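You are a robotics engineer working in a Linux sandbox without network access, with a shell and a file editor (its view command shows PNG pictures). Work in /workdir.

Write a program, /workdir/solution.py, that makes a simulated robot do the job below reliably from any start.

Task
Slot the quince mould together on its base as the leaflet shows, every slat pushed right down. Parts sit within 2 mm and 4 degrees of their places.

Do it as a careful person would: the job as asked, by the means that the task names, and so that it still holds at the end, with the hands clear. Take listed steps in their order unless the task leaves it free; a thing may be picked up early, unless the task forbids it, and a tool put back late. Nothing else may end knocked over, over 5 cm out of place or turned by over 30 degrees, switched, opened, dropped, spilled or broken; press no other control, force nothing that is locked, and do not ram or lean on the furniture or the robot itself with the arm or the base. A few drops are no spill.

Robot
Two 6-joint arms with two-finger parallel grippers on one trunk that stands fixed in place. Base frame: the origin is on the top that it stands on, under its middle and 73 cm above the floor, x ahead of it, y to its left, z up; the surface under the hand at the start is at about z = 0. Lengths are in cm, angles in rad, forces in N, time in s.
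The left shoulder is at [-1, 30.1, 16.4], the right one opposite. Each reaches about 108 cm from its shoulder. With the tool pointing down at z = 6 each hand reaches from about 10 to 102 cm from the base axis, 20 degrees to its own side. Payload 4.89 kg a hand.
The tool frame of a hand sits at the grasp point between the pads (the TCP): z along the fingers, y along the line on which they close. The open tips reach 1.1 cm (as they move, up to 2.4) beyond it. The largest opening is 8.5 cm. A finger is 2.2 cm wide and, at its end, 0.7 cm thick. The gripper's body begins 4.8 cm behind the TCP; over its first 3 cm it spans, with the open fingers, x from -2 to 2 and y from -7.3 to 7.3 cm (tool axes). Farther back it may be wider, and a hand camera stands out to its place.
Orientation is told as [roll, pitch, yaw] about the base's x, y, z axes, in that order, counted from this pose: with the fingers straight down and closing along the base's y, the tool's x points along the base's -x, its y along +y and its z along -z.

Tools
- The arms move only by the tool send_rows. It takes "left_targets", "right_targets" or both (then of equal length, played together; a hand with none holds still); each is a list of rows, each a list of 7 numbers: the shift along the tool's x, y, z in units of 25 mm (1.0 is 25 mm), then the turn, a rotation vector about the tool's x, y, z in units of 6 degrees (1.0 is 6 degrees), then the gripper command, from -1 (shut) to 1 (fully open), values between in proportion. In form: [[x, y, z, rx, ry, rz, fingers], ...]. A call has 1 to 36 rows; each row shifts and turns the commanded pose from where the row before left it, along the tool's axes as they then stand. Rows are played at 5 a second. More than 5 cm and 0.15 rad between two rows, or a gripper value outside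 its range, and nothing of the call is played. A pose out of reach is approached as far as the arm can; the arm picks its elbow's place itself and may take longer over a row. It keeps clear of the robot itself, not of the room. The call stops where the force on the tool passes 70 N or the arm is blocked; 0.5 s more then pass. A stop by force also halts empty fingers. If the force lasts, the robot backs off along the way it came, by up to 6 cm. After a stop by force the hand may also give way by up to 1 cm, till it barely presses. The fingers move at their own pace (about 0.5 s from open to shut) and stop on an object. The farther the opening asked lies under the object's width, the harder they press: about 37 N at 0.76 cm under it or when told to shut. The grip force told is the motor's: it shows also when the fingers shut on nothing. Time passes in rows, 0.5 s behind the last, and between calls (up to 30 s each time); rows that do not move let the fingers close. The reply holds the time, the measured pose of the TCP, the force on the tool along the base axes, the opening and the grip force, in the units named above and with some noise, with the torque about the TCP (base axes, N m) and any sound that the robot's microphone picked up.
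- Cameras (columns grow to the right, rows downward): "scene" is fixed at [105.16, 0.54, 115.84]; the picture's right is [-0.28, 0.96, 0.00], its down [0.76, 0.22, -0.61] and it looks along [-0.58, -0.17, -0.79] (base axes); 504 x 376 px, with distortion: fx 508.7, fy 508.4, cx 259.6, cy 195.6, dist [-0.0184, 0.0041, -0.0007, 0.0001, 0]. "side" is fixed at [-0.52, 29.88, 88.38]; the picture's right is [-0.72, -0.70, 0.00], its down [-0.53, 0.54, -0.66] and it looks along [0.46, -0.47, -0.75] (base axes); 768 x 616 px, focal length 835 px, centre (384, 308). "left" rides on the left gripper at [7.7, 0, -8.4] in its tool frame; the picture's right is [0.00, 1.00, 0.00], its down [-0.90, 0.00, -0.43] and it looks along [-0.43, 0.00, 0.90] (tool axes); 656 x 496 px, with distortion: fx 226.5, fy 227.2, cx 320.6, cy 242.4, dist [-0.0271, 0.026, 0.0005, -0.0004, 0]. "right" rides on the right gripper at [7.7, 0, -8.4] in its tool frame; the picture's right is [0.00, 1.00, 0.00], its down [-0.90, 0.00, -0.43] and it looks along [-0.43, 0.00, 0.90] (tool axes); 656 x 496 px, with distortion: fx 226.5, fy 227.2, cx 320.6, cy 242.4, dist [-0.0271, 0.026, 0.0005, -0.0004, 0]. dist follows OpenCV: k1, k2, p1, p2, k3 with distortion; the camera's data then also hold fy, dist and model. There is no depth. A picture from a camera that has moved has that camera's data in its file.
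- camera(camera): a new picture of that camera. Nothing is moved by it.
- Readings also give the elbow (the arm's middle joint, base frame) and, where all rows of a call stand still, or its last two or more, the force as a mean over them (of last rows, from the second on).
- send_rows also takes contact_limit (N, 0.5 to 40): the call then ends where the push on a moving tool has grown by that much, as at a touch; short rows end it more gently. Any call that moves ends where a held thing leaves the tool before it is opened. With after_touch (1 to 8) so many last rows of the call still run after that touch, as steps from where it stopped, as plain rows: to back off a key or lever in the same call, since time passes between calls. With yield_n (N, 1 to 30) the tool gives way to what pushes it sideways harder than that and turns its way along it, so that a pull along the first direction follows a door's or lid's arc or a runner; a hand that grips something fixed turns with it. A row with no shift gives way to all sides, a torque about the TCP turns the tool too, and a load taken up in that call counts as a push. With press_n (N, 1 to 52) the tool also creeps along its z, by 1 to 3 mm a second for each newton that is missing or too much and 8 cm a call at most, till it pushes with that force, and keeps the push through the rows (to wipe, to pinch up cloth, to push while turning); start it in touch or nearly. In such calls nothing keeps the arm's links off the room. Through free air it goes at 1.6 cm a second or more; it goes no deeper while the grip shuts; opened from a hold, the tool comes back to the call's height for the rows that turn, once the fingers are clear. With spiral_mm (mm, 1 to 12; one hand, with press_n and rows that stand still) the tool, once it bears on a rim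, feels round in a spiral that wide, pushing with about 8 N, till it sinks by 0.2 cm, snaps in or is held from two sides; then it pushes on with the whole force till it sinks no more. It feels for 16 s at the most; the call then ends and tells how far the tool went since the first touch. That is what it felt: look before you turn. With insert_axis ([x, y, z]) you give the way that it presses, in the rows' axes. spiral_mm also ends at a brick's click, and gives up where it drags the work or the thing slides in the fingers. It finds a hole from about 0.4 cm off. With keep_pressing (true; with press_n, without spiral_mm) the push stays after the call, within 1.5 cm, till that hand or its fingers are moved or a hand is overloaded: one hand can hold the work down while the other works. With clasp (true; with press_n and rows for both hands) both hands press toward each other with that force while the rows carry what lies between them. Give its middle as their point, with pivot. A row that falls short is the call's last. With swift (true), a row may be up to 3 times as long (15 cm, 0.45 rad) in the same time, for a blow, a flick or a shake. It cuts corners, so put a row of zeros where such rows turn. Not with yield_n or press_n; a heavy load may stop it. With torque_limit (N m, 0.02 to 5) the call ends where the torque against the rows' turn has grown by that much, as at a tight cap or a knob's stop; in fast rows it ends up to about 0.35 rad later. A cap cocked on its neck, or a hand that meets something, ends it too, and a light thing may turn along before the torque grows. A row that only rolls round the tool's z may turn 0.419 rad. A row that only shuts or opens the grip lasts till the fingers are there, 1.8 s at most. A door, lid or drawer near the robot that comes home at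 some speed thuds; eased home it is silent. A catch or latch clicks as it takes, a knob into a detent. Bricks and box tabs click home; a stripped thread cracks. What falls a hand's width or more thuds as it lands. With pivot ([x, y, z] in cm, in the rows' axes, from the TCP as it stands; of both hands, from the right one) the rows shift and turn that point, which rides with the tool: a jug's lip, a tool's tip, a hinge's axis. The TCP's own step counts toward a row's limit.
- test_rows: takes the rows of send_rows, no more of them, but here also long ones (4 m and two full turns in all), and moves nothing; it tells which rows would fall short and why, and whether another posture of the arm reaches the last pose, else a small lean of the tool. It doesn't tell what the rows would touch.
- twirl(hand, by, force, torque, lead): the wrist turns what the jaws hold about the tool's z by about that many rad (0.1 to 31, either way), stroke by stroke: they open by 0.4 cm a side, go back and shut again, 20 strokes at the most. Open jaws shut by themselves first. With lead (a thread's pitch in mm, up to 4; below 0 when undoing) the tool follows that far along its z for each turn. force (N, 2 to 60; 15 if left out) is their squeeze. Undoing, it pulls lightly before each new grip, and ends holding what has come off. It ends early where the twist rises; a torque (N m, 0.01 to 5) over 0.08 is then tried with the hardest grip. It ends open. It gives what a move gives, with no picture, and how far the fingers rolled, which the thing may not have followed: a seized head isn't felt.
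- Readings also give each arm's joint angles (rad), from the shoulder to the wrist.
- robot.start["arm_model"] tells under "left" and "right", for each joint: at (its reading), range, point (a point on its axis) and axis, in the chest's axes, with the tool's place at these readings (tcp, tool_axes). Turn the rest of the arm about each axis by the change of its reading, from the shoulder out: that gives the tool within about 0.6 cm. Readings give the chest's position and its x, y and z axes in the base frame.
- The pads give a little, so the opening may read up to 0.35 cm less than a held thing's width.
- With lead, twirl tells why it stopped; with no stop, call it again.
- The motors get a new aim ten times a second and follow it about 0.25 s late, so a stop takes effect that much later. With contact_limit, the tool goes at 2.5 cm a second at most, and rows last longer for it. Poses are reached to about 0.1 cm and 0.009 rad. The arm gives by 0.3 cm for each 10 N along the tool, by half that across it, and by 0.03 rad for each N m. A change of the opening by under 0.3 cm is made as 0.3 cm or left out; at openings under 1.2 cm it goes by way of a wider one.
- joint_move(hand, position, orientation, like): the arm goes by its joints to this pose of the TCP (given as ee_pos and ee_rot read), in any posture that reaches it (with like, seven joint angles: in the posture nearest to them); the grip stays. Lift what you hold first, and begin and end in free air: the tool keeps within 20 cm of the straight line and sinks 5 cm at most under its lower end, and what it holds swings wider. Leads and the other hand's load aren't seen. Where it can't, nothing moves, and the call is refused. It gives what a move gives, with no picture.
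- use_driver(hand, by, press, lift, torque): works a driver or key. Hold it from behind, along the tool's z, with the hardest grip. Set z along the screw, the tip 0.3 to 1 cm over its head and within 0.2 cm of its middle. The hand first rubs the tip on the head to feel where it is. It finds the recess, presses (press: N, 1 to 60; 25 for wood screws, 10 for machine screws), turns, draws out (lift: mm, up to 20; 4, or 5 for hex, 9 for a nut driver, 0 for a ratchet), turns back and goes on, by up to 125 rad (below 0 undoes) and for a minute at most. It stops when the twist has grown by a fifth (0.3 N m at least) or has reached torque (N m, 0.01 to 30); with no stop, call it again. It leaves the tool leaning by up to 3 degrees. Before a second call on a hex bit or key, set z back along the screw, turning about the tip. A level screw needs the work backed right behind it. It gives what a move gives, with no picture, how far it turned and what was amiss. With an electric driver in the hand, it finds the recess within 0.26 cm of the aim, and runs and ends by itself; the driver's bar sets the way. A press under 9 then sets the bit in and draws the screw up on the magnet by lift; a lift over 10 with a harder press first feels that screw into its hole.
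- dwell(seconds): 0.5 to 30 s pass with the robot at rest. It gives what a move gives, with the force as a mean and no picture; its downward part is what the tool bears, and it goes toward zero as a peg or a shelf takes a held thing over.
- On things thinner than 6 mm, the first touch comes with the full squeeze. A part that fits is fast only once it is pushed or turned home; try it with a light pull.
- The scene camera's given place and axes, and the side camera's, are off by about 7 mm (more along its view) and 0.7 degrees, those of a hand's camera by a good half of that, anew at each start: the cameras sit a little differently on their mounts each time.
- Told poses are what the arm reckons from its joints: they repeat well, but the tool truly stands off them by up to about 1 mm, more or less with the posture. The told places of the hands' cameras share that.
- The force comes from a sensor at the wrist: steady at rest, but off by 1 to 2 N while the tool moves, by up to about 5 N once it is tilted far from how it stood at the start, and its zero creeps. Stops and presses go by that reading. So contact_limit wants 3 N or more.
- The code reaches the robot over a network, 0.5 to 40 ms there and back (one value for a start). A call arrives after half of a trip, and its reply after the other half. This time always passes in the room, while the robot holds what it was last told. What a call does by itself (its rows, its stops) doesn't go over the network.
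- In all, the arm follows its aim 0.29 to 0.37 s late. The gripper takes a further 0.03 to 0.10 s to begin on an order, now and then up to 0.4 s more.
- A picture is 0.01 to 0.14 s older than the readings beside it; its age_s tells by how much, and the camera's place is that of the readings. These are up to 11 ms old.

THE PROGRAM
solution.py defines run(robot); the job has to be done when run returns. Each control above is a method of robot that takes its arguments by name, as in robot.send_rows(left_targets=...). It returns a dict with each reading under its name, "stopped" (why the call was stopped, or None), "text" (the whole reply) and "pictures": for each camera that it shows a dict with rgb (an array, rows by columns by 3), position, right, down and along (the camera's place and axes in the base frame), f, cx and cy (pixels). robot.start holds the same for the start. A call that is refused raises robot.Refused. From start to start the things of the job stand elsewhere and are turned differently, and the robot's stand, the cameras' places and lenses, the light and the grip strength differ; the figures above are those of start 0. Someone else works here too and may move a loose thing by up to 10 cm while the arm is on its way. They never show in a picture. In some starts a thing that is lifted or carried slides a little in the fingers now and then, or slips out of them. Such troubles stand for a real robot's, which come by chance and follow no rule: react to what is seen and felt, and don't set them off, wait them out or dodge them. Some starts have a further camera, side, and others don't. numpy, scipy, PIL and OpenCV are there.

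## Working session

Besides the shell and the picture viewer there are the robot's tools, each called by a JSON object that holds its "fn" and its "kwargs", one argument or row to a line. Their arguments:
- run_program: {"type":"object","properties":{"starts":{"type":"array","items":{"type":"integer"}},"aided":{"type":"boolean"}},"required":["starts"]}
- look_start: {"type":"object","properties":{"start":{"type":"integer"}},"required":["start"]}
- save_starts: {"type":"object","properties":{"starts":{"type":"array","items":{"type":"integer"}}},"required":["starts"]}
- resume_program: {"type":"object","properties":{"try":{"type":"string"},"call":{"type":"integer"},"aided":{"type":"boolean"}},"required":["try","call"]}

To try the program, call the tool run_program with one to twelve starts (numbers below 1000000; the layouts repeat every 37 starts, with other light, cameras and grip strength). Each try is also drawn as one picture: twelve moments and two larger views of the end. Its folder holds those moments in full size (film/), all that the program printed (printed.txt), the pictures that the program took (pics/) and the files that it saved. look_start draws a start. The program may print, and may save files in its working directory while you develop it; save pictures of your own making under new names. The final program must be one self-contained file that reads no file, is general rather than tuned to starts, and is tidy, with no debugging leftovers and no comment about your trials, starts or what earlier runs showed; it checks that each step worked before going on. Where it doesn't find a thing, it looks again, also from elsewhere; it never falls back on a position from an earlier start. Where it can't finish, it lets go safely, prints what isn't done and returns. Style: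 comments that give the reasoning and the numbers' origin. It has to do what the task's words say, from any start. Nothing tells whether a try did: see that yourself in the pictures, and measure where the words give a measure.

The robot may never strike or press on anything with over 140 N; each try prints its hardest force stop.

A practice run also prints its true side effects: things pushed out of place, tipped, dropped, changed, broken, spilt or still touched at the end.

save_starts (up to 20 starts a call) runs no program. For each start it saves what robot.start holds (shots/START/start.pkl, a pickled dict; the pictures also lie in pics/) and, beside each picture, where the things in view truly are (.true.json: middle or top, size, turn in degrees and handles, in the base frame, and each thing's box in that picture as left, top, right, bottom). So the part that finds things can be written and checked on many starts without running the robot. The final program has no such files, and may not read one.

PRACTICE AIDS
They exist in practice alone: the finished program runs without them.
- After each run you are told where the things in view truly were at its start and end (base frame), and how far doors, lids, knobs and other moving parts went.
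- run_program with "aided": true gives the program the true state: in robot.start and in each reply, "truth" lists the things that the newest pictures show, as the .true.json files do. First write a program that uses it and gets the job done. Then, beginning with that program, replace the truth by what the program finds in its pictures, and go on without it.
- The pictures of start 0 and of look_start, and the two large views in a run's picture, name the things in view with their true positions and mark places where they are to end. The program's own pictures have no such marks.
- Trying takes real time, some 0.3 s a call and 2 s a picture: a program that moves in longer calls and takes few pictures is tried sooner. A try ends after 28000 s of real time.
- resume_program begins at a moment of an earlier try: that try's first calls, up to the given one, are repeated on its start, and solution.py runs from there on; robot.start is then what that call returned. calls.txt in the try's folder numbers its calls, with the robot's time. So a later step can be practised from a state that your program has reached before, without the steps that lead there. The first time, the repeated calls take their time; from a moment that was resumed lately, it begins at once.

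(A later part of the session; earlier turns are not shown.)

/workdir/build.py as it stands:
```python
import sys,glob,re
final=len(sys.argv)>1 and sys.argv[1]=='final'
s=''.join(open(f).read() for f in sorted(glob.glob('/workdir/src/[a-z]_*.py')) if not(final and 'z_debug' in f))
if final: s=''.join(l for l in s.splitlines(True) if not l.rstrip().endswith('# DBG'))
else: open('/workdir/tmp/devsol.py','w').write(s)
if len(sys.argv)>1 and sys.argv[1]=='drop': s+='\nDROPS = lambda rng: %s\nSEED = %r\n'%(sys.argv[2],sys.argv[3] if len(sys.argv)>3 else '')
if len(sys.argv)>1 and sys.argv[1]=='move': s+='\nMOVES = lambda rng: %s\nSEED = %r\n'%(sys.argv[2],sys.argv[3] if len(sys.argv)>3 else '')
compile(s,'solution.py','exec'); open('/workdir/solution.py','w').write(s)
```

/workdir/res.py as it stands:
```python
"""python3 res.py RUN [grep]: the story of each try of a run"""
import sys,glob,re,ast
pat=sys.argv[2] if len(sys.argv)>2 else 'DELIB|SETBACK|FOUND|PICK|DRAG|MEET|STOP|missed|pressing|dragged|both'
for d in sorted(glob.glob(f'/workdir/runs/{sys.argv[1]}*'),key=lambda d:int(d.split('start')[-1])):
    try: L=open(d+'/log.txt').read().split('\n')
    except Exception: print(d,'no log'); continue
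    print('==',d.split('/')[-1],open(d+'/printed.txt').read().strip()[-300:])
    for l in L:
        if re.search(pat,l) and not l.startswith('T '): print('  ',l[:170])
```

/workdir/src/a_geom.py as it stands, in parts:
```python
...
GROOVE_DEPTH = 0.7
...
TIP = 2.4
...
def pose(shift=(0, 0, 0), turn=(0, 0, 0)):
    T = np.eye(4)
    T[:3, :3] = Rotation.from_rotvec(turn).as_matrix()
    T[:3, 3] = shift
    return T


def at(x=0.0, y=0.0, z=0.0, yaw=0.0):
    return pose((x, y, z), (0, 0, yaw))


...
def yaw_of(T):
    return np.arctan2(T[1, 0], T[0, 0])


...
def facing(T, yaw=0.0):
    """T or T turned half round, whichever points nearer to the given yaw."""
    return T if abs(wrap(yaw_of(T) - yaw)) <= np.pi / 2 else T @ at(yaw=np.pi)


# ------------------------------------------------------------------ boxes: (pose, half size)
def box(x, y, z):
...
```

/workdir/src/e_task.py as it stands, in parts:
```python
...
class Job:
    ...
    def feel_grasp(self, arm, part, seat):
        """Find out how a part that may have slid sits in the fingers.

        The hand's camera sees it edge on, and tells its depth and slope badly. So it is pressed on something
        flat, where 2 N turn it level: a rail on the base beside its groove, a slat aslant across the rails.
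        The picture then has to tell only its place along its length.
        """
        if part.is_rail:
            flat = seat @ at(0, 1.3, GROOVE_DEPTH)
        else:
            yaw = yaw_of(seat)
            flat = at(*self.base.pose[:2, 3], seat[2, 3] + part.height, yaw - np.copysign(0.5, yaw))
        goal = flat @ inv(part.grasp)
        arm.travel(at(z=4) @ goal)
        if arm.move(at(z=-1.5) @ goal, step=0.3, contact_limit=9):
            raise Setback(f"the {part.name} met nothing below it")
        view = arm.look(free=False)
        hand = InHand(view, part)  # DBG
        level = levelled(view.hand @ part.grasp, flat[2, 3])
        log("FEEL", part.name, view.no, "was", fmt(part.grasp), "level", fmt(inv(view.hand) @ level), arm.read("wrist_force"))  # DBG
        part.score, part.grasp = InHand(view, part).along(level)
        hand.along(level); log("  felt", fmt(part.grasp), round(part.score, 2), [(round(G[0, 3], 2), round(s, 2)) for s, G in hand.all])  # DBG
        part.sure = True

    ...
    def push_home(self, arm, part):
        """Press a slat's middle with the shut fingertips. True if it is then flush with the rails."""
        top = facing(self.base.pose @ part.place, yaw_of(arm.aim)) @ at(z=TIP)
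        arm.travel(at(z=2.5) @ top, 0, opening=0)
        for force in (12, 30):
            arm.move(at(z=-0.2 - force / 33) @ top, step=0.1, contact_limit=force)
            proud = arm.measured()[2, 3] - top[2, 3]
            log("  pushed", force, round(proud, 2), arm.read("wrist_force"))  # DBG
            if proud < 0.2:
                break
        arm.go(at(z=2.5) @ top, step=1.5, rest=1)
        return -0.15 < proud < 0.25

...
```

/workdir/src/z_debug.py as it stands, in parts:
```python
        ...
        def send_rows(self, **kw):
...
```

```bash
cd /workdir; python3 res.py 025 'SETBACK|FOUND|PICK|DRAG|MEET|STOP|FEEL|felt' | sed 's/np.float64//g' | cut -c1-190 | head -60; grep -v "^T " runs/025_start9/log.txt | grep -B8 -A6 "STOP" | cut -c1-200
```

```text
== 025_start6 
   FEEL middle rail 19 was (0.01 0.08 0.60 | -0.0 -0.1 0.3) level (0.01 0.08 0.14 | -0.0 0.2 0.3) [ 0.8 -0.5  0.7]
     felt (-0.10 0.06 0.22 | -0.0 0.1 0.3) 0.71 [((-0.1), (0.71)), ((0.05), (0.53)), ((-1.1), (0.47)), (np.float6
== 025_start9 
   FEEL first side rail 24 was (-0.02 -0.02 0.78 | -0.0 0.1 0.1) level (-0.02 -0.02 -0.45 | -0.1 0.0 0.1) [-1.2  0.2  1.2]
     felt (0.00 0.03 -0.42 | -0.1 0.2 -0.0) 0.7 [((0.0), (0.7)), ((0.14), (0.45)), ((-0.91), (0.41)), (
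   STOP 260.4 stopped in row 27 (right hand): the force on the tool passed its limit at 70 N (the readings are from after th
== 025_start37 
== 025_start40 
   FEEL first thin slat 39 was (-2.51 -0.02 0.41 | 0.3 0.2 0.1) level (-2.52 -0.01 -0.98 | 0.5 0.3 0.1) [-0.1 -0.2  1.2]
     felt (-2.43 0.05 -0.99 | 0.5 0.4 -0.0) 0.57 [((-2.43), (0.57)), ((-2.63), (0.49)), ((-2.83), (0.31)), (np.fl
== 025_start43 
   FEEL middle rail 17 was (-0.00 0.04 0.60 | -0.1 0.0 -0.1) level (-0.00 0.04 0.12 | -0.1 -0.1 -0.1) [-0.3  0.7  0.9]
     felt (-0.04 0.02 0.17 | -0.1 -0.1 0.0) 0.62 [((-0.04), (0.62)), ((0.16), (0.47)), ((-0.31), (0.44)), (np.flo
   FEEL first side rail 25 was (0.00 0.02 0.77 | 0.0 0.1 0.1) level (0.00 0.02 0.73 | 0.0 0.1 0.1) [0.  0.3 0.1]
     felt (0.00 0.02 0.77 | 0.0 0.0 0.1) 0.63 [((0.0), (0.63)), ((0.18), (0.44)), ((-0.51), (0.44)), ((
   STOP 141.7 stopped in row 4 (left hand): the held thing left the tool; the commanded pose is now the measured one
   SETBACK Setback('the second side rail slipped out of the fingers')
   FOUND second side rail [32, 33, 34, 35, 36, 37] (32.47 21.23 3.36 | 1.7 0.1 0.2) 0.056
   PICK left roll 0 (0.00 0.00 -0.66 | 0.0 0.0 0.0) at (32.47 21.17 5.30 | 1.7 0.1 0.2) 2.8 -0.1
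   FEEL second side rail 46 was (0.07 0.01 0.61 | 0.0 0.1 0.2) level (0.07 0.01 0.16 | -0.1 -0.0 0.2) [-1.   0.4  1.1]
     felt (0.04 0.02 0.15 | -0.1 -0.0 0.1) 0.69 [((0.04), (0.69)), ((-0.13), (0.56)), ((-0.72), (0.45)), (np.floa
   STOP 365.6 stopped in row 4 (right hand): the held thing left the tool; the commanded pose is now the measured one
   SETBACK Setback('the second end slat slipped out of the fingers')
   FOUND second end slat [73, 74, 75, 76, 77, 78] (32.80 -43.41 3.54 | 0.6 4.0 178.7) 0.08
   PICK right roll 0 (2.40 0.00 -0.46 | 0.0 0.0 0.0) at (35.07 -43.44 5.49 | -0.6 -4.0 -1.3) 2.8 -0.21
   FEEL second end slat 87 was (-2.36 0.02 0.47 | -0.0 -0.2 0.0) level (-2.36 0.02 0.47 | 0.1 -0.3 0.0) [0.3 0.2 1.1]
     felt (-2.36 0.02 0.49 | 0.1 -0.3 -0.0) 0.76 [((-2.36), (0.76)), ((-2.23), (0.49)), ((-2.43), (0.53)), (np.fl
== 025_start46 
   FEEL first side rail 22 was (0.04 0.03 0.67 | 0.2 -0.1 -0.1) level (0.04 0.03 0.19 | 0.4 -0.1 -0.1) [0.2 0.1 1. ]
     felt (0.00 0.02 0.22 | 0.4 -0.1 0.0) 0.73 [((0.0), (0.73)), ((-0.43), (0.47)), ((-0.74), (0.44)), (np.float6
   FEEL second thin slat 42 was (-2.33 0.05 0.46 | -0.0 -0.0 0.1) level (-2.33 0.05 0.51 | 0.3 0.0 0.1) [ 0.1 -0.6  1.4]
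     felt (-2.30 0.06 0.50 | 0.3 0.1 -0.0) 0.59 [((-2.3), (0.59)), ((-2.76), (0.55)), ((-2.66), (0.56)), (np.floa
   FEEL second end slat 58 was (-2.35 0.04 0.49 | -0.1 -0.2 0.4) level (-2.34 0.04 0.38 | -0.2 -0.4 0.4) [ 0.3 -0.8  1.1]
     felt (-2.48 0.06 0.38 | -0.2 -0.3 0.3) 0.76 [((-2.48), (0.76)), ((-2.41), (0.52)), ((-2.6), (0.51)), (np.flo
 spot 50 base (36.96 -7.57 2.57 | 0.2 -0.0 73.1) 0.97 209
 err [-0.098 -0.002  3.05 ] [-0.001 -0.002 -0.006]
 grasp 51 (-2.35 0.02 0.43 | 0.2 -0.1 -0.1) 0.82 w 0.99
 spot 51 base (36.97 -7.54 2.57 | 0.1 -0.0 73.1) 1.0 190
 err [-0.066  0.005  0.05 ] [-0.    -0.003 -0.006]
  down 0.01
 spot 52 base (36.99 -7.54 2.55 | 0.1 0.0 73.1) 1.0 195
NOTE 260.4 stops so far 1, the hardest at 70 N
STOP 260.4 stopped in row 27 (right hand): the force on the tool passed its limit at 70 N (the readings are from after th
  pushed 12 0.06 [0.1 0.  0.1]
NOTE 261.6 stops so far 1, the hardest at 70 N
NOTE 264.6 stops so far 1, the hardest at 70 N
 spot 53 slat holder (38.82 -36.98 1.78 | -0.0 0.0 0.2) 0.92 637
NOTE 265.5 stops so far 1, the hardest at 70 N
NOTE 269.2 stops so far 1, the hardest at 70 N
```

```bash
cd /workdir && ls runs/025_start9 && grep -n -E "^ *(1[6-8][0-9])" runs/025_start9/calls.txt | cut -c1-220 | awk 'NR>=1 && NR<=30'; grep -v "^T " runs/021_start7/log.txt | grep -B5 -A2 "passed its limit" | cut -c1-200
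```

```text
calls.txt
film
film.png
log.txt
pics
printed.txt
shots.pkl
solution.py
states.pkl
160:160 221.9 s send_rows
161:161 221.9 s camera
162:162 223.2 s send_rows
163:163 229.7 s send_rows
164:164 230.9 s send_rows
165:165 230.9 s test_rows
166:166 233.8 s send_rows
167:167 233.8 s camera
168:168 234.7 s send_rows
169:169 238.3 s send_rows
170:170 238.3 s camera
171:171 239.8 s send_rows
172:172 239.9 s camera
173:173 241.6 s send_rows
174:174 241.6 s test_rows
175:175 244.1 s send_rows
176:176 244.1 s camera
177:177 245.4 s send_rows
178:178 245.4 s camera
179:179 250.2 s send_rows
180:180 251.7 s send_rows
181:181 253.3 s send_rows
182:182 253.3 s camera
183:183 254.6 s send_rows
184:184 260.4 s send_rows
185:185 261.6 s send_rows
186:186 261.6 s test_rows
187:187 264.6 s send_rows
188:188 264.6 s camera
189:189 265.5 s send_rows
 spot 74 base (33.37 -7.16 2.60 | 0.0 -0.0 82.4) 0.98 147
 err [ 0.068 -0.018 -0.055] [ 0.002  0.006 -0.002]
  down 0.0
 spot 75 base (33.32 -7.19 2.60 | 0.0 -0.0 82.3) 0.91 144
NOTE 423.3 stops so far 1, the hardest at 70 N
STOP 423.3 stopped in row 13 (right hand): the force on the tool passed its limit at 70 N (the readings are from after th
  pushed 12 0.04 [0.7 0.4 2.3]
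NOTE 424.7 stops so far 1, the hardest at 70 N
```

```bash
cd /workdir && cat > solution.py <<'EOF'
def run(robot):
    print(robot.start["right_ee_pos"], robot.start["right_grip_width"], robot.start["right_grasp_force"])
    r = robot.send_rows(right_targets=[[0, 0, 3.0636 / 31 / 2.5, 0, 0, 0, -1]] * 31, contact_limit=12)
    print(r["text"][:1500])
EOF
```

```text
(no output)
```

{"fn": "resume_program", "kwargs": {
  "try": "025_start9",
  "call": 183,
  "aided": true
}}

```text
start 9: the program ran to its end; ended at 260 s after 1 calls; force stops 1, the hardest at 70 N; side effects: none; picture: runs/026_start9/film.png
truly, at the start (base frame, cm): mould base middle [37.0, -7.6, 1.3], turned -107.0 degrees; side rail middle [37.6, 21.2, 3.4], turned 0.0 degrees; middle rail middle [37.6, 16.4, 3.4], turned 0.0 degrees; side rail middle [37.6, 11.6, 3.4], turned 0.0 degrees; end slat middle [38.8, -29.9, 3.1], turned 0.0 degrees; thin slat middle [38.8, -34.7, 3.1], turned 0.0 degrees; thin slat middle [38.9, -39.5, 3.1], turned 0.0 degrees; end slat middle [38.9, -44.3, 3.1], turned 0.0 degrees; mould leaflet middle [61.4, -10.0, 13.3], turned -91.0 degrees; rail holder middle [37.6, 16.4, 0.9], turned -90.0 degrees; slat holder middle [38.8, -37.1, 0.9], turned -90.0 degrees
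truly, at the end (base frame, cm): mould base middle [37.0, -7.6, 1.3], turned -107.0 degrees; side rail middle [31.6, -6.1, 4.5], turned 73.0 degrees; middle rail middle [37.0, -7.7, 4.5], turned 73.0 degrees; side rail middle [42.4, -9.3, 4.5], turned 73.0 degrees; end slat middle [34.3, -16.6, 4.9], turned -17.0 degrees; thin slat middle [36.1, -10.7, 4.9], turned -17.0 degrees; thin slat middle [37.8, -4.7, 4.9], turned -17.0 degrees; end slat middle [38.9, -44.3, 3.1], turned 0.0 degrees; slat holder middle [38.9, -37.1, 0.9], turned -90.0 degrees; mould leaflet middle [61.4, -10.0, 13.3], turned -91.0 degrees; rail holder middle [37.6, 16.4, 0.9], turned -90.0 degrees
[34.24, -16.59, 11.91] 0.0 17.5
clock: 260.4
left_ee_pos: [51.84, 52.03, 29.84]
left_ee_rot: [-0.002, -0.002, 0.0]
left_wrist_force: [-0.6, 0.8, 0.3]
left_ft_torque: [-0.1, -0.09, 0.02]
left_grip_width: 2.24
left_grasp_force: 0.1
left_joint angles: [-0.506, -0.094, 0.0, 1.784, 1.689, 1.567, -0.506]
left_elbow: [2.91, 39.5, 58.71]
right_ee_pos: [34.19, -16.67, 9.48]
right_ee_rot: [-0.002, 0.002, -0.29]
right_wrist_force: [0.1, 0.0, 0.1]
right_ft_torque: [-0.01, 0.0, 0.02]
right_grip_width: 0.0
right_grasp_force: 17.7
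right_joint angles: [0.372, -0.112, 0.0, 2.372, 2.258, 1.571, 0.661]
right_elbow: [1.3, -43.1, 58.59]
right joints allow a turn about the tool's z of: [2.269, -3.665]
chest position: [0.0, 0.0, 16.41]
chest axes: [[1.0, 0.0, 0.0], [0.0, 1.0, 0.0], [0.0, 0.0, 1.0]]
stops so far: 1, the hardest at 70 N
stopped in row 27 (right hand): the force on the tool passed its limit at 70 N (the readings are from after the stop); the commanded pose is now the measured one
```

```bash
cd /workdir && cat > solution.py <<'EOF'
def run(robot):
    def go(rows, **k):
        r = robot.send_rows(right_targets=rows, **k)
        print(r["right_ee_pos"], r["right_wrist_force"], r["right_ft_torque"], r["right_grip_width"], r["right_grasp_force"], (r["stopped"] or "")[:90])
        return r
    def dz(d, n=1, g=-1): return [[0, 0, d / n / 2.5, 0, 0, 0, g]] * n
    go(dz(2.1, 21) + dz(0, 2))
    for _ in range(8): go(dz(0.1) + dz(0, 2))
    for k in range(6):
        go(dz(-1.5, 2) + dz(0, 2))
        go(dz(2.0, 20), contact_limit=12)
EOF
```

```text
(no output)
```

{"fn": "resume_program", "kwargs": {
  "try": "025_start9",
  "call": 183,
  "aided": true
}}

```text
start 9: the program ran to its end; ended at 304 s after 21 calls; force stops 4, the hardest at 70 N; side effects: none; picture: runs/027_start9/film.png
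truly, at the start (base frame, cm): mould base middle [37.0, -7.6, 1.3], turned -107.0 degrees; side rail middle [37.6, 21.2, 3.4], turned 0.0 degrees; middle rail middle [37.6, 16.4, 3.4], turned 0.0 degrees; side rail middle [37.6, 11.6, 3.4], turned 0.0 degrees; end slat middle [38.8, -29.9, 3.1], turned 0.0 degrees; thin slat middle [38.8, -34.7, 3.1], turned 0.0 degrees; thin slat middle [38.9, -39.5, 3.1], turned 0.0 degrees; end slat middle [38.9, -44.3, 3.1], turned 0.0 degrees; mould leaflet middle [61.4, -10.0, 13.3], turned -91.0 degrees; rail holder middle [37.6, 16.4, 0.9], turned -90.0 degrees; slat holder middle [38.8, -37.1, 0.9], turned -90.0 degrees
truly, at the end (base frame, cm): mould base middle [37.0, -7.6, 1.3], turned -107.0 degrees; side rail middle [31.6, -6.1, 4.5], turned 73.0 degrees; middle rail middle [37.0, -7.7, 4.5], turned 73.0 degrees; side rail middle [42.4, -9.3, 4.5], turned 73.0 degrees; end slat middle [34.3, -16.6, 4.8], turned -17.0 degrees; thin slat middle [36.1, -10.7, 4.9], turned -17.0 degrees; thin slat middle [37.8, -4.7, 4.9], turned -17.0 degrees; end slat middle [38.9, -44.3, 3.1], turned 0.0 degrees; slat holder middle [38.9, -37.1, 0.9], turned -90.0 degrees; mould leaflet middle [61.4, -10.0, 13.3], turned -91.0 degrees; rail holder middle [37.6, 16.4, 0.9], turned -90.0 degrees
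[34.25, -16.65, 9.79] [0.4, -0.2, 0.5] [0.01, 0.06, 0.0] 0.0 17.6 
[34.24, -16.66, 9.7] [-0.3, 0.1, 0.6] [-0.04, -0.05, 0.0] 0.0 17.2 
[34.26, -16.66, 9.59] [0.1, 0.2, 0.6] [-0.06, -0.02, 0.01] 0.0 17.4 
[34.24, -16.65, 9.5] [0.0, 0.1, 0.7] [-0.04, -0.01, 0.01] 0.0 17.6 
[34.26, -16.63, 9.48] [-0.2, -0.2, -0.3] [0.03, -0.05, 0.01] 0.0 17.3 stopped in row 3 (right hand): the force on the tool passed its limit at 70 N (the reading
[34.23, -16.64, 9.46] [-0.7, -0.1, 3.4] [-0.01, 0.05, 0.0] 0.0 13.2 
[34.24, -16.63, 9.46] [-1.0, -0.2, 6.4] [-0.04, 0.0, -0.01] 0.0 13.4 
[34.25, -16.62, 9.46] [-2.0, -0.5, 10.0] [-0.04, 0.01, -0.03] 0.0 13.2 
[34.27, -16.61, 9.46] [-2.4, -0.6, 12.6] [-0.04, 0.04, -0.02] 0.0 13.5 
[34.22, -16.67, 10.62] [0.0, -0.4, -0.5] [0.04, 0.0, -0.02] 0.0 17.3 
[34.22, -16.64, 9.47] [0.1, -0.1, 0.6] [0.01, 0.01, 0.0] 0.0 17.2 stopped in row 16 (right hand): the force on the tool passed its limit at 70 N (the readin
[34.2, -16.66, 10.97] [0.8, -0.1, -0.4] [0.0, 0.12, -0.01] 0.0 17.4 
[34.2, -16.65, 9.47] [0.1, 0.1, 0.0] [-0.04, 0.0, 0.0] 0.0 17.3 stopped in row 18 (right hand): the force on the tool passed its limit at 70 N (the readin
[34.24, -16.65, 11.0] [-0.3, -0.3, -0.4] [0.03, -0.06, 0.02] 0.0 17.3 
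[34.27, -16.6, 9.46] [0.0, -0.1, 1.1] [-0.02, -0.05, 0.0] 0.0 12.6 stopped in row 20 (right hand): the force on the tool changed by as much as was asked; the
[34.24, -16.66, 10.92] [-0.1, 0.1, 0.2] [-0.03, -0.03, -0.01] 0.0 17.4 
[34.21, -16.65, 9.45] [0.0, -0.1, 0.0] [-0.02, 0.01, 0.01] 0.0 17.3 stopped in row 19 (right hand): the force on the tool changed by as much as was asked; the
[34.22, -16.67, 10.93] [0.1, -0.1, -0.6] [-0.01, 0.0, -0.02] 0.0 17.1 
[34.26, -16.6, 9.45] [0.5, 0.0, 0.7] [-0.03, 0.03, 0.0] 0.0 13.4 stopped in row 19 (right hand): the force on the tool changed by as much as was asked; the
[34.24, -16.62, 10.94] [0.3, -0.3, -0.1] [0.02, 0.06, -0.01] 0.0 17.1 
[34.2, -16.62, 9.46] [0.1, 0.3, 1.8] [0.01, 0.1, 0.01] 0.0 12.9 stopped in row 19 (right hand): the force on the tool passed its limit at 70 N (the readin
```

```bash
cd /workdir && cat > solution.py <<'EOF'
def run(robot):
    def row(x=0, y=0, z=0, rz=0, g=-1, n=1): return [[x / n / 2.5, y / n / 2.5, z / n / 2.5, 0, 0, rz / n / 6, g]] * n
    def go(rows, **k): return robot.send_rows(right_targets=rows, **k)
    def series(name, g, n=8):
        out = []
        for k in range(n):
            r = go(row(z=1.6, n=16, g=g), contact_limit=12)
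            s = r["stopped"] or ""
            out.append(("SPIKE" if "passed" in s else "ok" if s else "none") + " %.2f" % r["right_ee_pos"][2])
            go(row(z=-1.0, n=2, g=g) + row(g=g))
        print(name, r["right_grip_width"], r["right_grasp_force"], out)
    go(row(z=1.4, n=3) + row())
    series("shut", -1)
    g = 2 * 0.3 / 8.5 - 1
    go(row(g=g, n=5)); series("0.3 open", g)
    go(row(n=5))
    go(row(x=2.4, n=2) + row()); series("shut off the crossing", -1)
    go(row(rz=90, n=12) + row()); series("crosswise off the crossing", -1)
    g = 2 * 1.3 / 8.5 - 1
    go(row(g=g, n=5)); series("crosswise 1.3 open, off the crossing", g)
EOF
```

```text
(no output)
```

{"fn": "resume_program", "kwargs": {
  "try": "025_start9",
  "call": 183,
  "aided": true
}}

```text
start 9: the program ran to its end; ended at 455 s after 86 calls; force stops 3, the hardest at 70 N; side effects: none; picture: runs/028_start9/film.png
truly, at the start (base frame, cm): mould base middle [37.0, -7.6, 1.3], turned -107.0 degrees; side rail middle [37.6, 21.2, 3.4], turned 0.0 degrees; middle rail middle [37.6, 16.4, 3.4], turned 0.0 degrees; side rail middle [37.6, 11.6, 3.4], turned 0.0 degrees; end slat middle [38.8, -29.9, 3.1], turned 0.0 degrees; thin slat middle [38.8, -34.7, 3.1], turned 0.0 degrees; thin slat middle [38.9, -39.5, 3.1], turned 0.0 degrees; end slat middle [38.9, -44.3, 3.1], turned 0.0 degrees; mould leaflet middle [61.4, -10.0, 13.3], turned -91.0 degrees; rail holder middle [37.6, 16.4, 0.9], turned -90.0 degrees; slat holder middle [38.8, -37.1, 0.9], turned -90.0 degrees
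truly, at the end (base frame, cm): mould base middle [37.0, -7.6, 1.3], turned -107.0 degrees; side rail middle [31.7, -6.0, 4.5], turned 73.0 degrees; middle rail middle [37.0, -7.6, 4.5], turned 73.0 degrees; side rail middle [42.4, -9.2, 4.5], turned 73.0 degrees; end slat middle [34.3, -16.5, 4.9], turned -17.0 degrees; thin slat middle [36.1, -10.6, 4.9], turned -17.0 degrees; thin slat middle [37.9, -4.7, 4.9], turned -17.0 degrees; end slat middle [38.9, -44.3, 3.1], turned 0.0 degrees; slat holder middle [38.9, -37.1, 0.9], turned -90.0 degrees; mould leaflet middle [61.4, -10.0, 13.3], turned -91.0 degrees; rail holder middle [37.6, 16.4, 0.9], turned -90.0 degrees
shut 0.0 17.0 ['ok 9.47', 'ok 9.47', 'ok 9.46', 'ok 9.46', 'SPIKE 9.50', 'ok 9.46', 'ok 9.46', 'ok 9.47']
0.3 open 0.19 0.9 ['SPIKE 9.49', 'ok 9.47', 'ok 9.48', 'ok 9.47', 'ok 9.47', 'ok 9.49', 'ok 9.48', 'ok 9.46']
shut off the crossing 0.0 16.8 ['ok 9.47', 'ok 9.46', 'ok 9.45', 'SPIKE 9.44', 'ok 9.46', 'ok 9.49', 'ok 9.46', 'ok 9.47']
crosswise off the crossing 0.0 13.3 ['ok 9.46', 'ok 9.47', 'ok 9.45', 'ok 9.44', 'ok 9.45', 'ok 9.45', 'ok 9.46', 'ok 9.45']
crosswise 1.3 open, off the crossing 1.28 0.1 ['ok 9.50', 'ok 9.51', 'ok 9.50', 'ok 9.51', 'ok 9.49', 'ok 9.50', 'ok 9.49', 'ok 9.50']
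```

```bash
cd /workdir && cat > solution.py <<'EOF'
import numpy as np
def run(robot):
    def row(x=0, y=0, z=0, rz=0, rx=0, ry=0, g=-1, n=1): return [[x / n / 2.5, y / n / 2.5, z / n / 2.5, rx / n / 6, ry / n / 6, rz / n / 6, g]] * n
    def go(rows, **k): return robot.send_rows(right_targets=rows, **k)
    def series(name, g=-1, n=30):
        out = ""; z = []
        for k in range(n):
            r = go(row(z=1.1, n=11, g=g), contact_limit=12)
            s = r["stopped"] or ""
            out += "S" if "passed" in s else "." if s else "?"; z.append(r["right_ee_pos"][2])
            r = go(row(z=-0.5, g=g) + row(g=g))
        print(name, r["right_ee_pos"], r["right_ee_rot"], out, np.round(np.percentile(z, (0, 50, 100)), 2))
    go(row(z=1.9, n=3) + row())
    series("along")
    go(row(rz=45, n=6) + row()); series("45")
    go(row(rz=45, n=6) + row()); series("90")
    g = 2 * 1.3 / 8.5 - 1
    go(row(g=g, n=5)); series("90, 1.3 open", g)
    go(row(n=5)); go(row(rz=-90, n=12) + row()); series("along")
EOF
```

```text
(no output)
```

{"fn": "resume_program", "kwargs": {
  "try": "025_start9",
  "call": 183,
  "aided": true
}}

```text
start 9: the program ran to its end; ended at 809 s after 306 calls; force stops 11, the hardest at 70 N; side effects: none; picture: runs/029_start9/film.png
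truly, at the start (base frame, cm): mould base middle [37.0, -7.6, 1.3], turned -107.0 degrees; side rail middle [37.6, 21.2, 3.4], turned 0.0 degrees; middle rail middle [37.6, 16.4, 3.4], turned 0.0 degrees; side rail middle [37.6, 11.6, 3.4], turned 0.0 degrees; end slat middle [38.8, -29.9, 3.1], turned 0.0 degrees; thin slat middle [38.8, -34.7, 3.1], turned 0.0 degrees; thin slat middle [38.9, -39.5, 3.1], turned 0.0 degrees; end slat middle [38.9, -44.3, 3.1], turned 0.0 degrees; mould leaflet middle [61.4, -10.0, 13.3], turned -91.0 degrees; rail holder middle [37.6, 16.4, 0.9], turned -90.0 degrees; slat holder middle [38.8, -37.1, 0.9], turned -90.0 degrees
truly, at the end (base frame, cm): mould base middle [37.1, -7.6, 1.3], turned -107.0 degrees; side rail middle [31.7, -6.0, 4.5], turned 74.0 degrees; middle rail middle [37.1, -7.6, 4.5], turned 74.0 degrees; side rail middle [42.5, -9.2, 4.5], turned 74.0 degrees; end slat middle [34.5, -16.6, 4.9], turned -17.0 degrees; thin slat middle [36.2, -10.6, 4.9], turned -17.0 degrees; thin slat middle [37.9, -4.7, 4.9], turned -17.0 degrees; end slat middle [38.9, -44.3, 3.1], turned 0.0 degrees; slat holder middle [38.9, -37.1, 0.9], turned -90.0 degrees; mould leaflet middle [61.4, -10.0, 13.3], turned -91.0 degrees; rail holder middle [37.6, 16.4, 0.9], turned -90.0 degrees
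along [34.1, -16.55, 9.96] [-0.002, 0.0, -0.29] .......S.........SS...S.....S. [9.44 9.46 9.64]
45 [34.14, -16.55, 9.95] [-0.002, 0.0, -1.075] .............................. [9.45 9.46 9.49]
90 [34.1, -16.56, 9.98] [-0.002, 0.0, -1.859] .............................. [9.44 9.46 9.48]
90, 1.3 open [34.14, -16.56, 10.01] [-0.002, 0.0, -1.859] .............................. [9.48 9.5  9.51]
along [34.0, -16.45, 9.96] [0.0, 0.0, -0.289] .S..S..........S..SS.......S.. [9.45 9.47 9.55]
```

```bash
cd /workdir && python3 - <<'EOF'
import sys; sys.path.insert(0,'tmp'); from sub import sub
sub('a_geom.py','''# ------------------------------------------------------------------ boxes''','''def aslant(T, angle):
    """T turned by that angle about its z, to the side that is easier on the wrist."""
    return T @ at(yaw=-np.copysign(angle, yaw_of(T)))


# ------------------------------------------------------------------ boxes''')
sub('e_task.py','''        if part.is_rail:
            flat = seat @ at(0, 1.3, GROOVE_DEPTH)
        else:
            yaw = yaw_of(seat)
            flat = at(*self.base.pose[:2, 3], seat[2, 3] + part.height, yaw - np.copysign(0.5, yaw))
''','''        if part.is_rail:
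            flat = seat @ at(0, 1.3, GROOVE_DEPTH)
        else:
            flat = aslant(at(*self.base.pose[:2, 3], seat[2, 3] + part.height, yaw_of(seat)), 0.5)
''')
sub('e_task.py','''        """Press a slat's middle with the shut fingertips. True if it is then flush with the rails."""
        top = facing(self.base.pose @ part.place, yaw_of(arm.aim)) @ at(z=TIP)''','''        """Press a slat's middle with the shut fingertips. True if it is then flush with the rails.

        The tips are set aslant, so that both bear on the slat and the seam between them does not lie along it.
        """
        top = aslant(facing(self.base.pose @ part.place, yaw_of(arm.aim)), np.pi / 4) @ at(z=TIP)''')
EOF
python3 build.py drop "[rng.randrange(7)]" c6a
```

```text
(no output)
```

{"fn": "run_program", "kwargs": {
  "starts": [11,12,13,14,15,16,17,18,19,20],
  "aided": true
}}

```text
start 11: the program ran to its end; ended at 418 s after 276 calls; force stops 0; side effects: none; picture: runs/030_start11/film.png
truly, at the start (base frame, cm): mould base middle [31.3, -8.4, 1.3], turned 103.0 degrees; side rail middle [32.6, 21.2, 3.4], turned 0.0 degrees; middle rail middle [32.6, 16.4, 3.4], turned 0.0 degrees; side rail middle [32.6, 11.6, 3.4], turned 0.0 degrees; end slat middle [32.2, -29.6, 3.1], turned -15.0 degrees; thin slat middle [31.0, -34.3, 3.1], turned -15.0 degrees; thin slat middle [29.8, -38.9, 3.1], turned -15.0 degrees; end slat middle [28.6, -43.6, 3.1], turned -15.0 degrees; mould leaflet middle [55.8, -15.4, 13.3], turned -90.0 degrees; slat holder middle [30.4, -36.6, 0.9], turned -105.0 degrees; rail holder middle [32.6, 16.4, 0.9], turned -90.0 degrees
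truly, at the end (base frame, cm): mould base middle [31.3, -8.3, 1.3], turned 103.0 degrees; side rail middle [36.7, -7.1, 4.5], turned -77.0 degrees; middle rail middle [31.2, -8.3, 4.5], turned -77.0 degrees; side rail middle [25.8, -9.5, 4.5], turned -77.0 degrees; end slat middle [29.2, 0.8, 4.9], turned 13.0 degrees; thin slat middle [30.6, -5.2, 4.9], turned 13.0 degrees; thin slat middle [32.0, -11.4, 4.9], turned 13.0 degrees; end slat middle [33.3, -17.4, 4.9], turned 13.0 degrees; slat holder middle [30.4, -36.6, 0.9], turned -105.0 degrees; mould leaflet middle [55.8, -15.4, 13.3], turned -90.0 degrees

start 12: the program ran to its end; ended at 455 s after 301 calls; force stops 0; side effects: none; picture: runs/030_start12/film.png
truly, at the start (base frame, cm): mould base middle [34.9, -8.6, 1.3], turned 53.0 degrees; side rail middle [37.6, 21.2, 3.4], turned 0.0 degrees; middle rail middle [37.6, 16.4, 3.4], turned 0.0 degrees; side rail middle [37.6, 11.6, 3.4], turned 0.0 degrees; end slat middle [38.6, -28.6, 3.1], turned -2.0 degrees; thin slat middle [38.4, -33.4, 3.1], turned -2.0 degrees; thin slat middle [38.2, -38.2, 3.1], turned -2.0 degrees; end slat middle [38.0, -43.0, 3.1], turned -2.0 degrees; slat holder middle [38.3, -35.8, 0.9], turned -92.0 degrees; mould leaflet middle [60.5, -10.0, 13.3], turned -90.0 degrees; rail holder middle [37.6, 16.4, 0.9], turned -90.0 degrees
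truly, at the end (base frame, cm): mould base middle [34.9, -8.7, 1.3], turned 53.0 degrees; side rail middle [30.4, -5.3, 4.5], turned 53.0 degrees; middle rail middle [34.8, -8.7, 4.5], turned 53.0 degrees; side rail middle [39.3, -12.0, 4.5], turned 53.0 degrees; end slat middle [29.2, -16.2, 4.9], turned -37.0 degrees; thin slat middle [33.0, -11.1, 4.9], turned -37.0 degrees; thin slat middle [36.7, -6.2, 4.9], turned -37.0 degrees; end slat middle [40.4, -1.2, 4.9], turned -37.0 degrees; slat holder middle [38.3, -35.7, 0.9], turned -92.0 degrees

start 13: the program ran to its end; ended at 380 s after 226 calls; force stops 0; side effects: none; picture: runs/030_start13/film.png
truly, at the start (base frame, cm): mould base middle [32.8, -7.8, 1.3], turned -88.0 degrees; side rail middle [32.6, 21.2, 3.4], turned 0.0 degrees; middle rail middle [32.6, 16.4, 3.4], turned 0.0 degrees; side rail middle [32.6, 11.6, 3.4], turned 0.0 degrees; end slat middle [33.8, -29.6, 3.1], turned -7.0 degrees; thin slat middle [33.3, -34.4, 3.1], turned -7.0 degrees; thin slat middle [32.7, -39.1, 3.1], turned -7.0 degrees; end slat middle [32.1, -43.9, 3.1], turned -7.0 degrees; mould leaflet middle [55.5, -10.0, 13.3], turned -90.0 degrees; rail holder middle [32.6, 16.4, 0.9], turned -90.0 degrees; slat holder middle [33.0, -36.8, 0.9], turned -97.0 degrees
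truly, at the end (base frame, cm): mould base middle [32.9, -7.8, 1.3], turned -88.0 degrees; side rail middle [32.6, 21.2, 3.4], turned -180.0 degrees; middle rail middle [33.3, -7.7, 4.5], turned -88.0 degrees; side rail middle [26.8, -8.0, 4.5], turned -88.0 degrees; end slat middle [33.8, -29.6, 3.1], turned -7.0 degrees; thin slat middle [33.3, -34.3, 3.1], turned -7.0 degrees; thin slat middle [32.7, -39.1, 3.1], turned -7.0 degrees; end slat middle [32.1, -43.9, 3.1], turned -7.0 degrees; slat holder middle [33.0, -36.7, 0.9], turned -97.0 degrees
Not done (the first side rail was not found). Not in place: middle rail, first side rail, second side rail, first thin slat, second thin slat, first end slat, second end slat.

start 14: the program ran to its end; ended at 619 s after 398 calls; force stops 0; side effects: none; picture: runs/030_start14/film.png
truly, at the start (base frame, cm): mould base middle [33.2, -6.5, 1.3], turned -87.0 degrees; side rail middle [32.6, 21.2, 3.4], turned 0.0 degrees; middle rail middle [32.6, 16.4, 3.4], turned 0.0 degrees; side rail middle [32.6, 11.6, 3.4], turned 0.0 degrees; end slat middle [33.0, -30.5, 3.1], turned -18.0 degrees; thin slat middle [31.5, -35.1, 3.1], turned -18.0 degrees; thin slat middle [30.0, -39.7, 3.1], turned -18.0 degrees; end slat middle [28.5, -44.2, 3.1], turned -18.0 degrees; mould leaflet middle [56.3, -11.3, 13.3], turned -91.0 degrees; slat holder middle [30.8, -37.4, 0.9], turned -108.0 degrees; rail holder middle [32.6, 16.4, 0.9], turned -90.0 degrees
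truly, at the end (base frame, cm): mould base middle [33.2, -6.4, 1.3], turned -87.0 degrees; side rail middle [38.8, -6.2, 4.5], turned -87.0 degrees; middle rail middle [33.2, -6.4, 4.5], turned -88.0 degrees; side rail middle [27.6, -6.7, 4.5], turned -87.0 degrees; end slat middle [32.7, 2.8, 4.9], turned 3.0 degrees; thin slat middle [33.1, -3.4, 4.9], turned 2.0 degrees; thin slat middle [33.4, -9.5, 4.9], turned 2.0 degrees; end slat middle [33.6, -15.7, 4.9], turned 3.0 degrees; slat holder middle [30.8, -37.3, 0.9], turned -108.0 degrees

start 15: the program ran to its end; ended at 444 s after 282 calls; force stops 0; side effects: none; picture: runs/030_start15/film.png
truly, at the start (base frame, cm): mould base middle [30.1, -10.7, 1.3], turned -63.0 degrees; side rail middle [32.6, 21.2, 3.4], turned 0.0 degrees; middle rail middle [32.6, 16.4, 3.4], turned 0.0 degrees; side rail middle [32.6, 11.6, 3.4], turned 0.0 degrees; end slat middle [34.0, -29.8, 3.1], turned 0.0 degrees; thin slat middle [34.0, -34.6, 3.1], turned 0.0 degrees; thin slat middle [34.0, -39.4, 3.1], turned 0.0 degrees; end slat middle [34.0, -44.2, 3.1], turned 0.0 degrees; mould leaflet middle [55.5, -10.0, 13.3], turned -90.0 degrees; rail holder middle [32.6, 16.4, 0.9], turned -90.0 degrees; slat holder middle [34.0, -37.0, 0.9], turned -90.0 degrees
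truly, at the end (base frame, cm): mould base middle [30.1, -10.6, 1.3], turned -63.0 degrees; side rail middle [35.1, -8.1, 4.5], turned -63.0 degrees; middle rail middle [30.1, -10.6, 4.5], turned -63.0 degrees; side rail middle [25.1, -13.1, 4.5], turned -63.0 degrees; end slat middle [25.9, -2.3, 4.9], turned 27.0 degrees; thin slat middle [28.6, -7.8, 4.9], turned 27.0 degrees; thin slat middle [31.5, -13.3, 4.9], turned 27.0 degrees; end slat middle [34.4, -18.9, 4.9], turned 27.0 degrees; slat holder middle [34.0, -37.0, 0.9], turned -90.0 degrees

start 16: the program ran to its end; ended at 398 s after 259 calls; force stops 0; side effects: none; picture: runs/030_start16/film.png
truly, at the start (base frame, cm): mould base middle [27.3, -10.9, 1.3], turned -81.0 degrees; side rail middle [27.6, 21.2, 3.4], turned 0.0 degrees; middle rail middle [27.6, 16.4, 3.4], turned 0.0 degrees; side rail middle [27.6, 11.6, 3.4], turned 0.0 degrees; end slat middle [30.0, -30.1, 3.1], turned 2.0 degrees; thin slat middle [30.1, -34.9, 3.1], turned 2.0 degrees; thin slat middle [30.3, -39.7, 3.1], turned 2.0 degrees; end slat middle [30.4, -44.5, 3.1], turned 2.0 degrees; mould leaflet middle [50.9, -11.9, 13.3], turned -91.0 degrees; rail holder middle [27.6, 16.4, 0.9], turned -90.0 degrees; slat holder middle [30.2, -37.3, 0.9], turned -88.0 degrees
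truly, at the end (base frame, cm): mould base middle [27.3, -10.9, 1.3], turned -81.0 degrees; side rail middle [32.9, -9.9, 4.5], turned -81.0 degrees; middle rail middle [27.3, -10.8, 4.5], turned -81.0 degrees; side rail middle [21.8, -11.7, 4.5], turned -81.0 degrees; end slat middle [25.8, -1.6, 4.9], turned 10.0 degrees; thin slat middle [26.8, -7.8, 4.9], turned 9.0 degrees; thin slat middle [27.9, -13.9, 4.9], turned 9.0 degrees; end slat middle [28.9, -20.0, 4.9], turned 9.0 degrees; slat holder middle [30.2, -37.3, 0.9], turned -88.0 degrees

start 17: the program ran to its end; ended at 484 s after 315 calls; force stops 0; side effects: none; picture: runs/030_start17/film.png
truly, at the start (base frame, cm): mould base middle [28.7, -10.4, 1.3], turned -147.0 degrees; side rail middle [32.6, 21.2, 3.4], turned 0.0 degrees; middle rail middle [32.6, 16.4, 3.4], turned 0.0 degrees; side rail middle [32.6, 11.6, 3.4], turned 0.0 degrees; end slat middle [33.9, -28.8, 3.1], turned 0.0 degrees; thin slat middle [33.9, -33.6, 3.1], turned 0.0 degrees; thin slat middle [33.9, -38.4, 3.1], turned 0.0 degrees; end slat middle [33.8, -43.2, 3.1], turned 0.0 degrees; mould leaflet middle [56.0, -11.8, 13.3], turned -90.0 degrees; rail holder middle [32.6, 16.4, 0.9], turned -90.0 degrees; slat holder middle [33.9, -36.0, 0.9], turned -90.0 degrees
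truly, at the end (base frame, cm): mould base middle [28.7, -10.5, 1.3], turned -147.0 degrees; side rail middle [25.6, -5.8, 4.5], turned 33.0 degrees; middle rail middle [28.6, -10.5, 4.5], turned 33.0 degrees; side rail middle [31.7, -15.2, 4.5], turned 33.0 degrees; end slat middle [20.8, -15.5, 4.9], turned -57.0 degrees; thin slat middle [26.1, -12.2, 4.9], turned -57.0 degrees; thin slat middle [31.2, -8.9, 4.9], turned -57.0 degrees; end slat middle [36.4, -5.5, 4.9], turned -57.0 degrees; slat holder middle [33.9, -36.0, 0.9], turned -90.0 degrees

start 18: the program ran to its end; ended at 530 s after 344 calls; force stops 0; side effects: none; picture: runs/030_start18/film.png
truly, at the start (base frame, cm): mould base middle [27.8, -12.0, 1.3], turned -95.0 degrees; side rail middle [27.6, 21.2, 3.4], turned 0.0 degrees; middle rail middle [27.6, 16.4, 3.4], turned 0.0 degrees; side rail middle [27.6, 11.6, 3.4], turned 0.0 degrees; end slat middle [29.0, -29.8, 3.1], turned 0.0 degrees; thin slat middle [29.0, -34.6, 3.1], turned 0.0 degrees; thin slat middle [29.0, -39.4, 3.1], turned 0.0 degrees; end slat middle [29.0, -44.2, 3.1], turned 0.0 degrees; mould leaflet middle [50.5, -10.0, 13.3], turned -90.0 degrees; rail holder middle [27.6, 16.4, 0.9], turned -90.0 degrees; slat holder middle [29.0, -37.0, 0.9], turned -90.0 degrees
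truly, at the end (base frame, cm): mould base middle [27.8, -12.0, 1.3], turned -95.0 degrees; side rail middle [22.1, -11.6, 4.5], turned 85.0 degrees; middle rail middle [27.7, -12.1, 4.5], turned 85.0 degrees; side rail middle [33.3, -12.6, 4.5], turned 85.0 degrees; end slat middle [26.9, -21.3, 4.9], turned -5.0 degrees; thin slat middle [27.5, -15.2, 4.9], turned -5.0 degrees; thin slat middle [28.0, -9.0, 4.9], turned -5.0 degrees; end slat middle [28.5, -2.8, 4.9], turned -5.0 degrees; slat holder middle [29.1, -37.3, 0.9], turned -89.0 degrees

start 19: the program ran to its end; ended at 516 s after 311 calls; force stops 0; side effects: none; picture: runs/030_start19/film.png
truly, at the start (base frame, cm): mould base middle [33.9, -9.1, 1.3], turned -95.0 degrees; side rail middle [37.6, 21.2, 3.4], turned 0.0 degrees; middle rail middle [37.6, 16.4, 3.4], turned 0.0 degrees; side rail middle [37.6, 11.6, 3.4], turned 0.0 degrees; end slat middle [40.1, -28.6, 3.1], turned -12.0 degrees; thin slat middle [39.1, -33.3, 3.1], turned -12.0 degrees; thin slat middle [38.0, -38.0, 3.1], turned -12.0 degrees; end slat middle [37.0, -42.7, 3.1], turned -12.0 degrees; slat holder middle [38.5, -35.6, 0.9], turned -102.0 degrees; rail holder middle [37.6, 16.4, 0.9], turned -90.0 degrees; mould leaflet middle [61.2, -19.5, 13.3], turned -91.0 degrees
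truly, at the end (base frame, cm): mould base middle [33.9, -9.1, 1.3], turned -95.0 degrees; side rail middle [28.4, -8.7, 4.5], turned 85.0 degrees; middle rail middle [33.9, -9.2, 4.5], turned 85.0 degrees; side rail middle [39.5, -9.6, 4.5], turned 85.0 degrees; end slat middle [33.2, -18.4, 4.9], turned -5.0 degrees; thin slat middle [33.6, -12.3, 4.9], turned -5.0 degrees; thin slat middle [34.2, -6.1, 4.9], turned -5.0 degrees; end slat middle [34.7, 0.1, 4.9], turned -5.0 degrees; slat holder middle [38.6, -35.6, 0.9], turned -102.0 degrees; mould leaflet middle [61.2, -19.5, 13.3], turned -91.0 degrees

start 20: the program ran to its end; ended at 688 s after 406 calls; force stops 0; side effects: none; picture: runs/030_start20/film.png
truly, at the start (base frame, cm): mould base middle [32.7, -9.7, 1.3], turned -76.0 degrees; side rail middle [30.8, 20.9, 3.4], turned 8.0 degrees; middle rail middle [31.4, 16.2, 3.4], turned 8.0 degrees; side rail middle [32.1, 11.4, 3.4], turned 8.0 degrees; end slat middle [32.9, -30.0, 3.1], turned 0.0 degrees; thin slat middle [32.9, -34.8, 3.1], turned 0.0 degrees; thin slat middle [32.9, -39.6, 3.1], turned 0.0 degrees; end slat middle [32.9, -44.4, 3.1], turned 0.0 degrees; mould leaflet middle [56.3, -5.3, 13.3], turned -89.0 degrees; slat holder middle [32.9, -37.2, 0.9], turned -90.0 degrees; rail holder middle [31.4, 16.2, 0.9], turned -82.0 degrees
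truly, at the end (base frame, cm): mould base middle [32.7, -9.7, 1.3], turned -76.0 degrees; side rail middle [38.0, -8.4, 4.5], turned -76.0 degrees; middle rail middle [32.6, -9.7, 4.5], turned -76.0 degrees; side rail middle [27.2, -11.0, 4.5], turned -76.0 degrees; end slat middle [30.4, -0.6, 4.9], turned 14.0 degrees; thin slat middle [31.9, -6.7, 4.9], turned 13.0 degrees; thin slat middle [33.3, -12.7, 4.9], turned 14.0 degrees; end slat middle [34.8, -18.7, 4.9], turned 14.0 degrees; slat holder middle [32.9, -37.2, 0.9], turned -90.0 degrees
```

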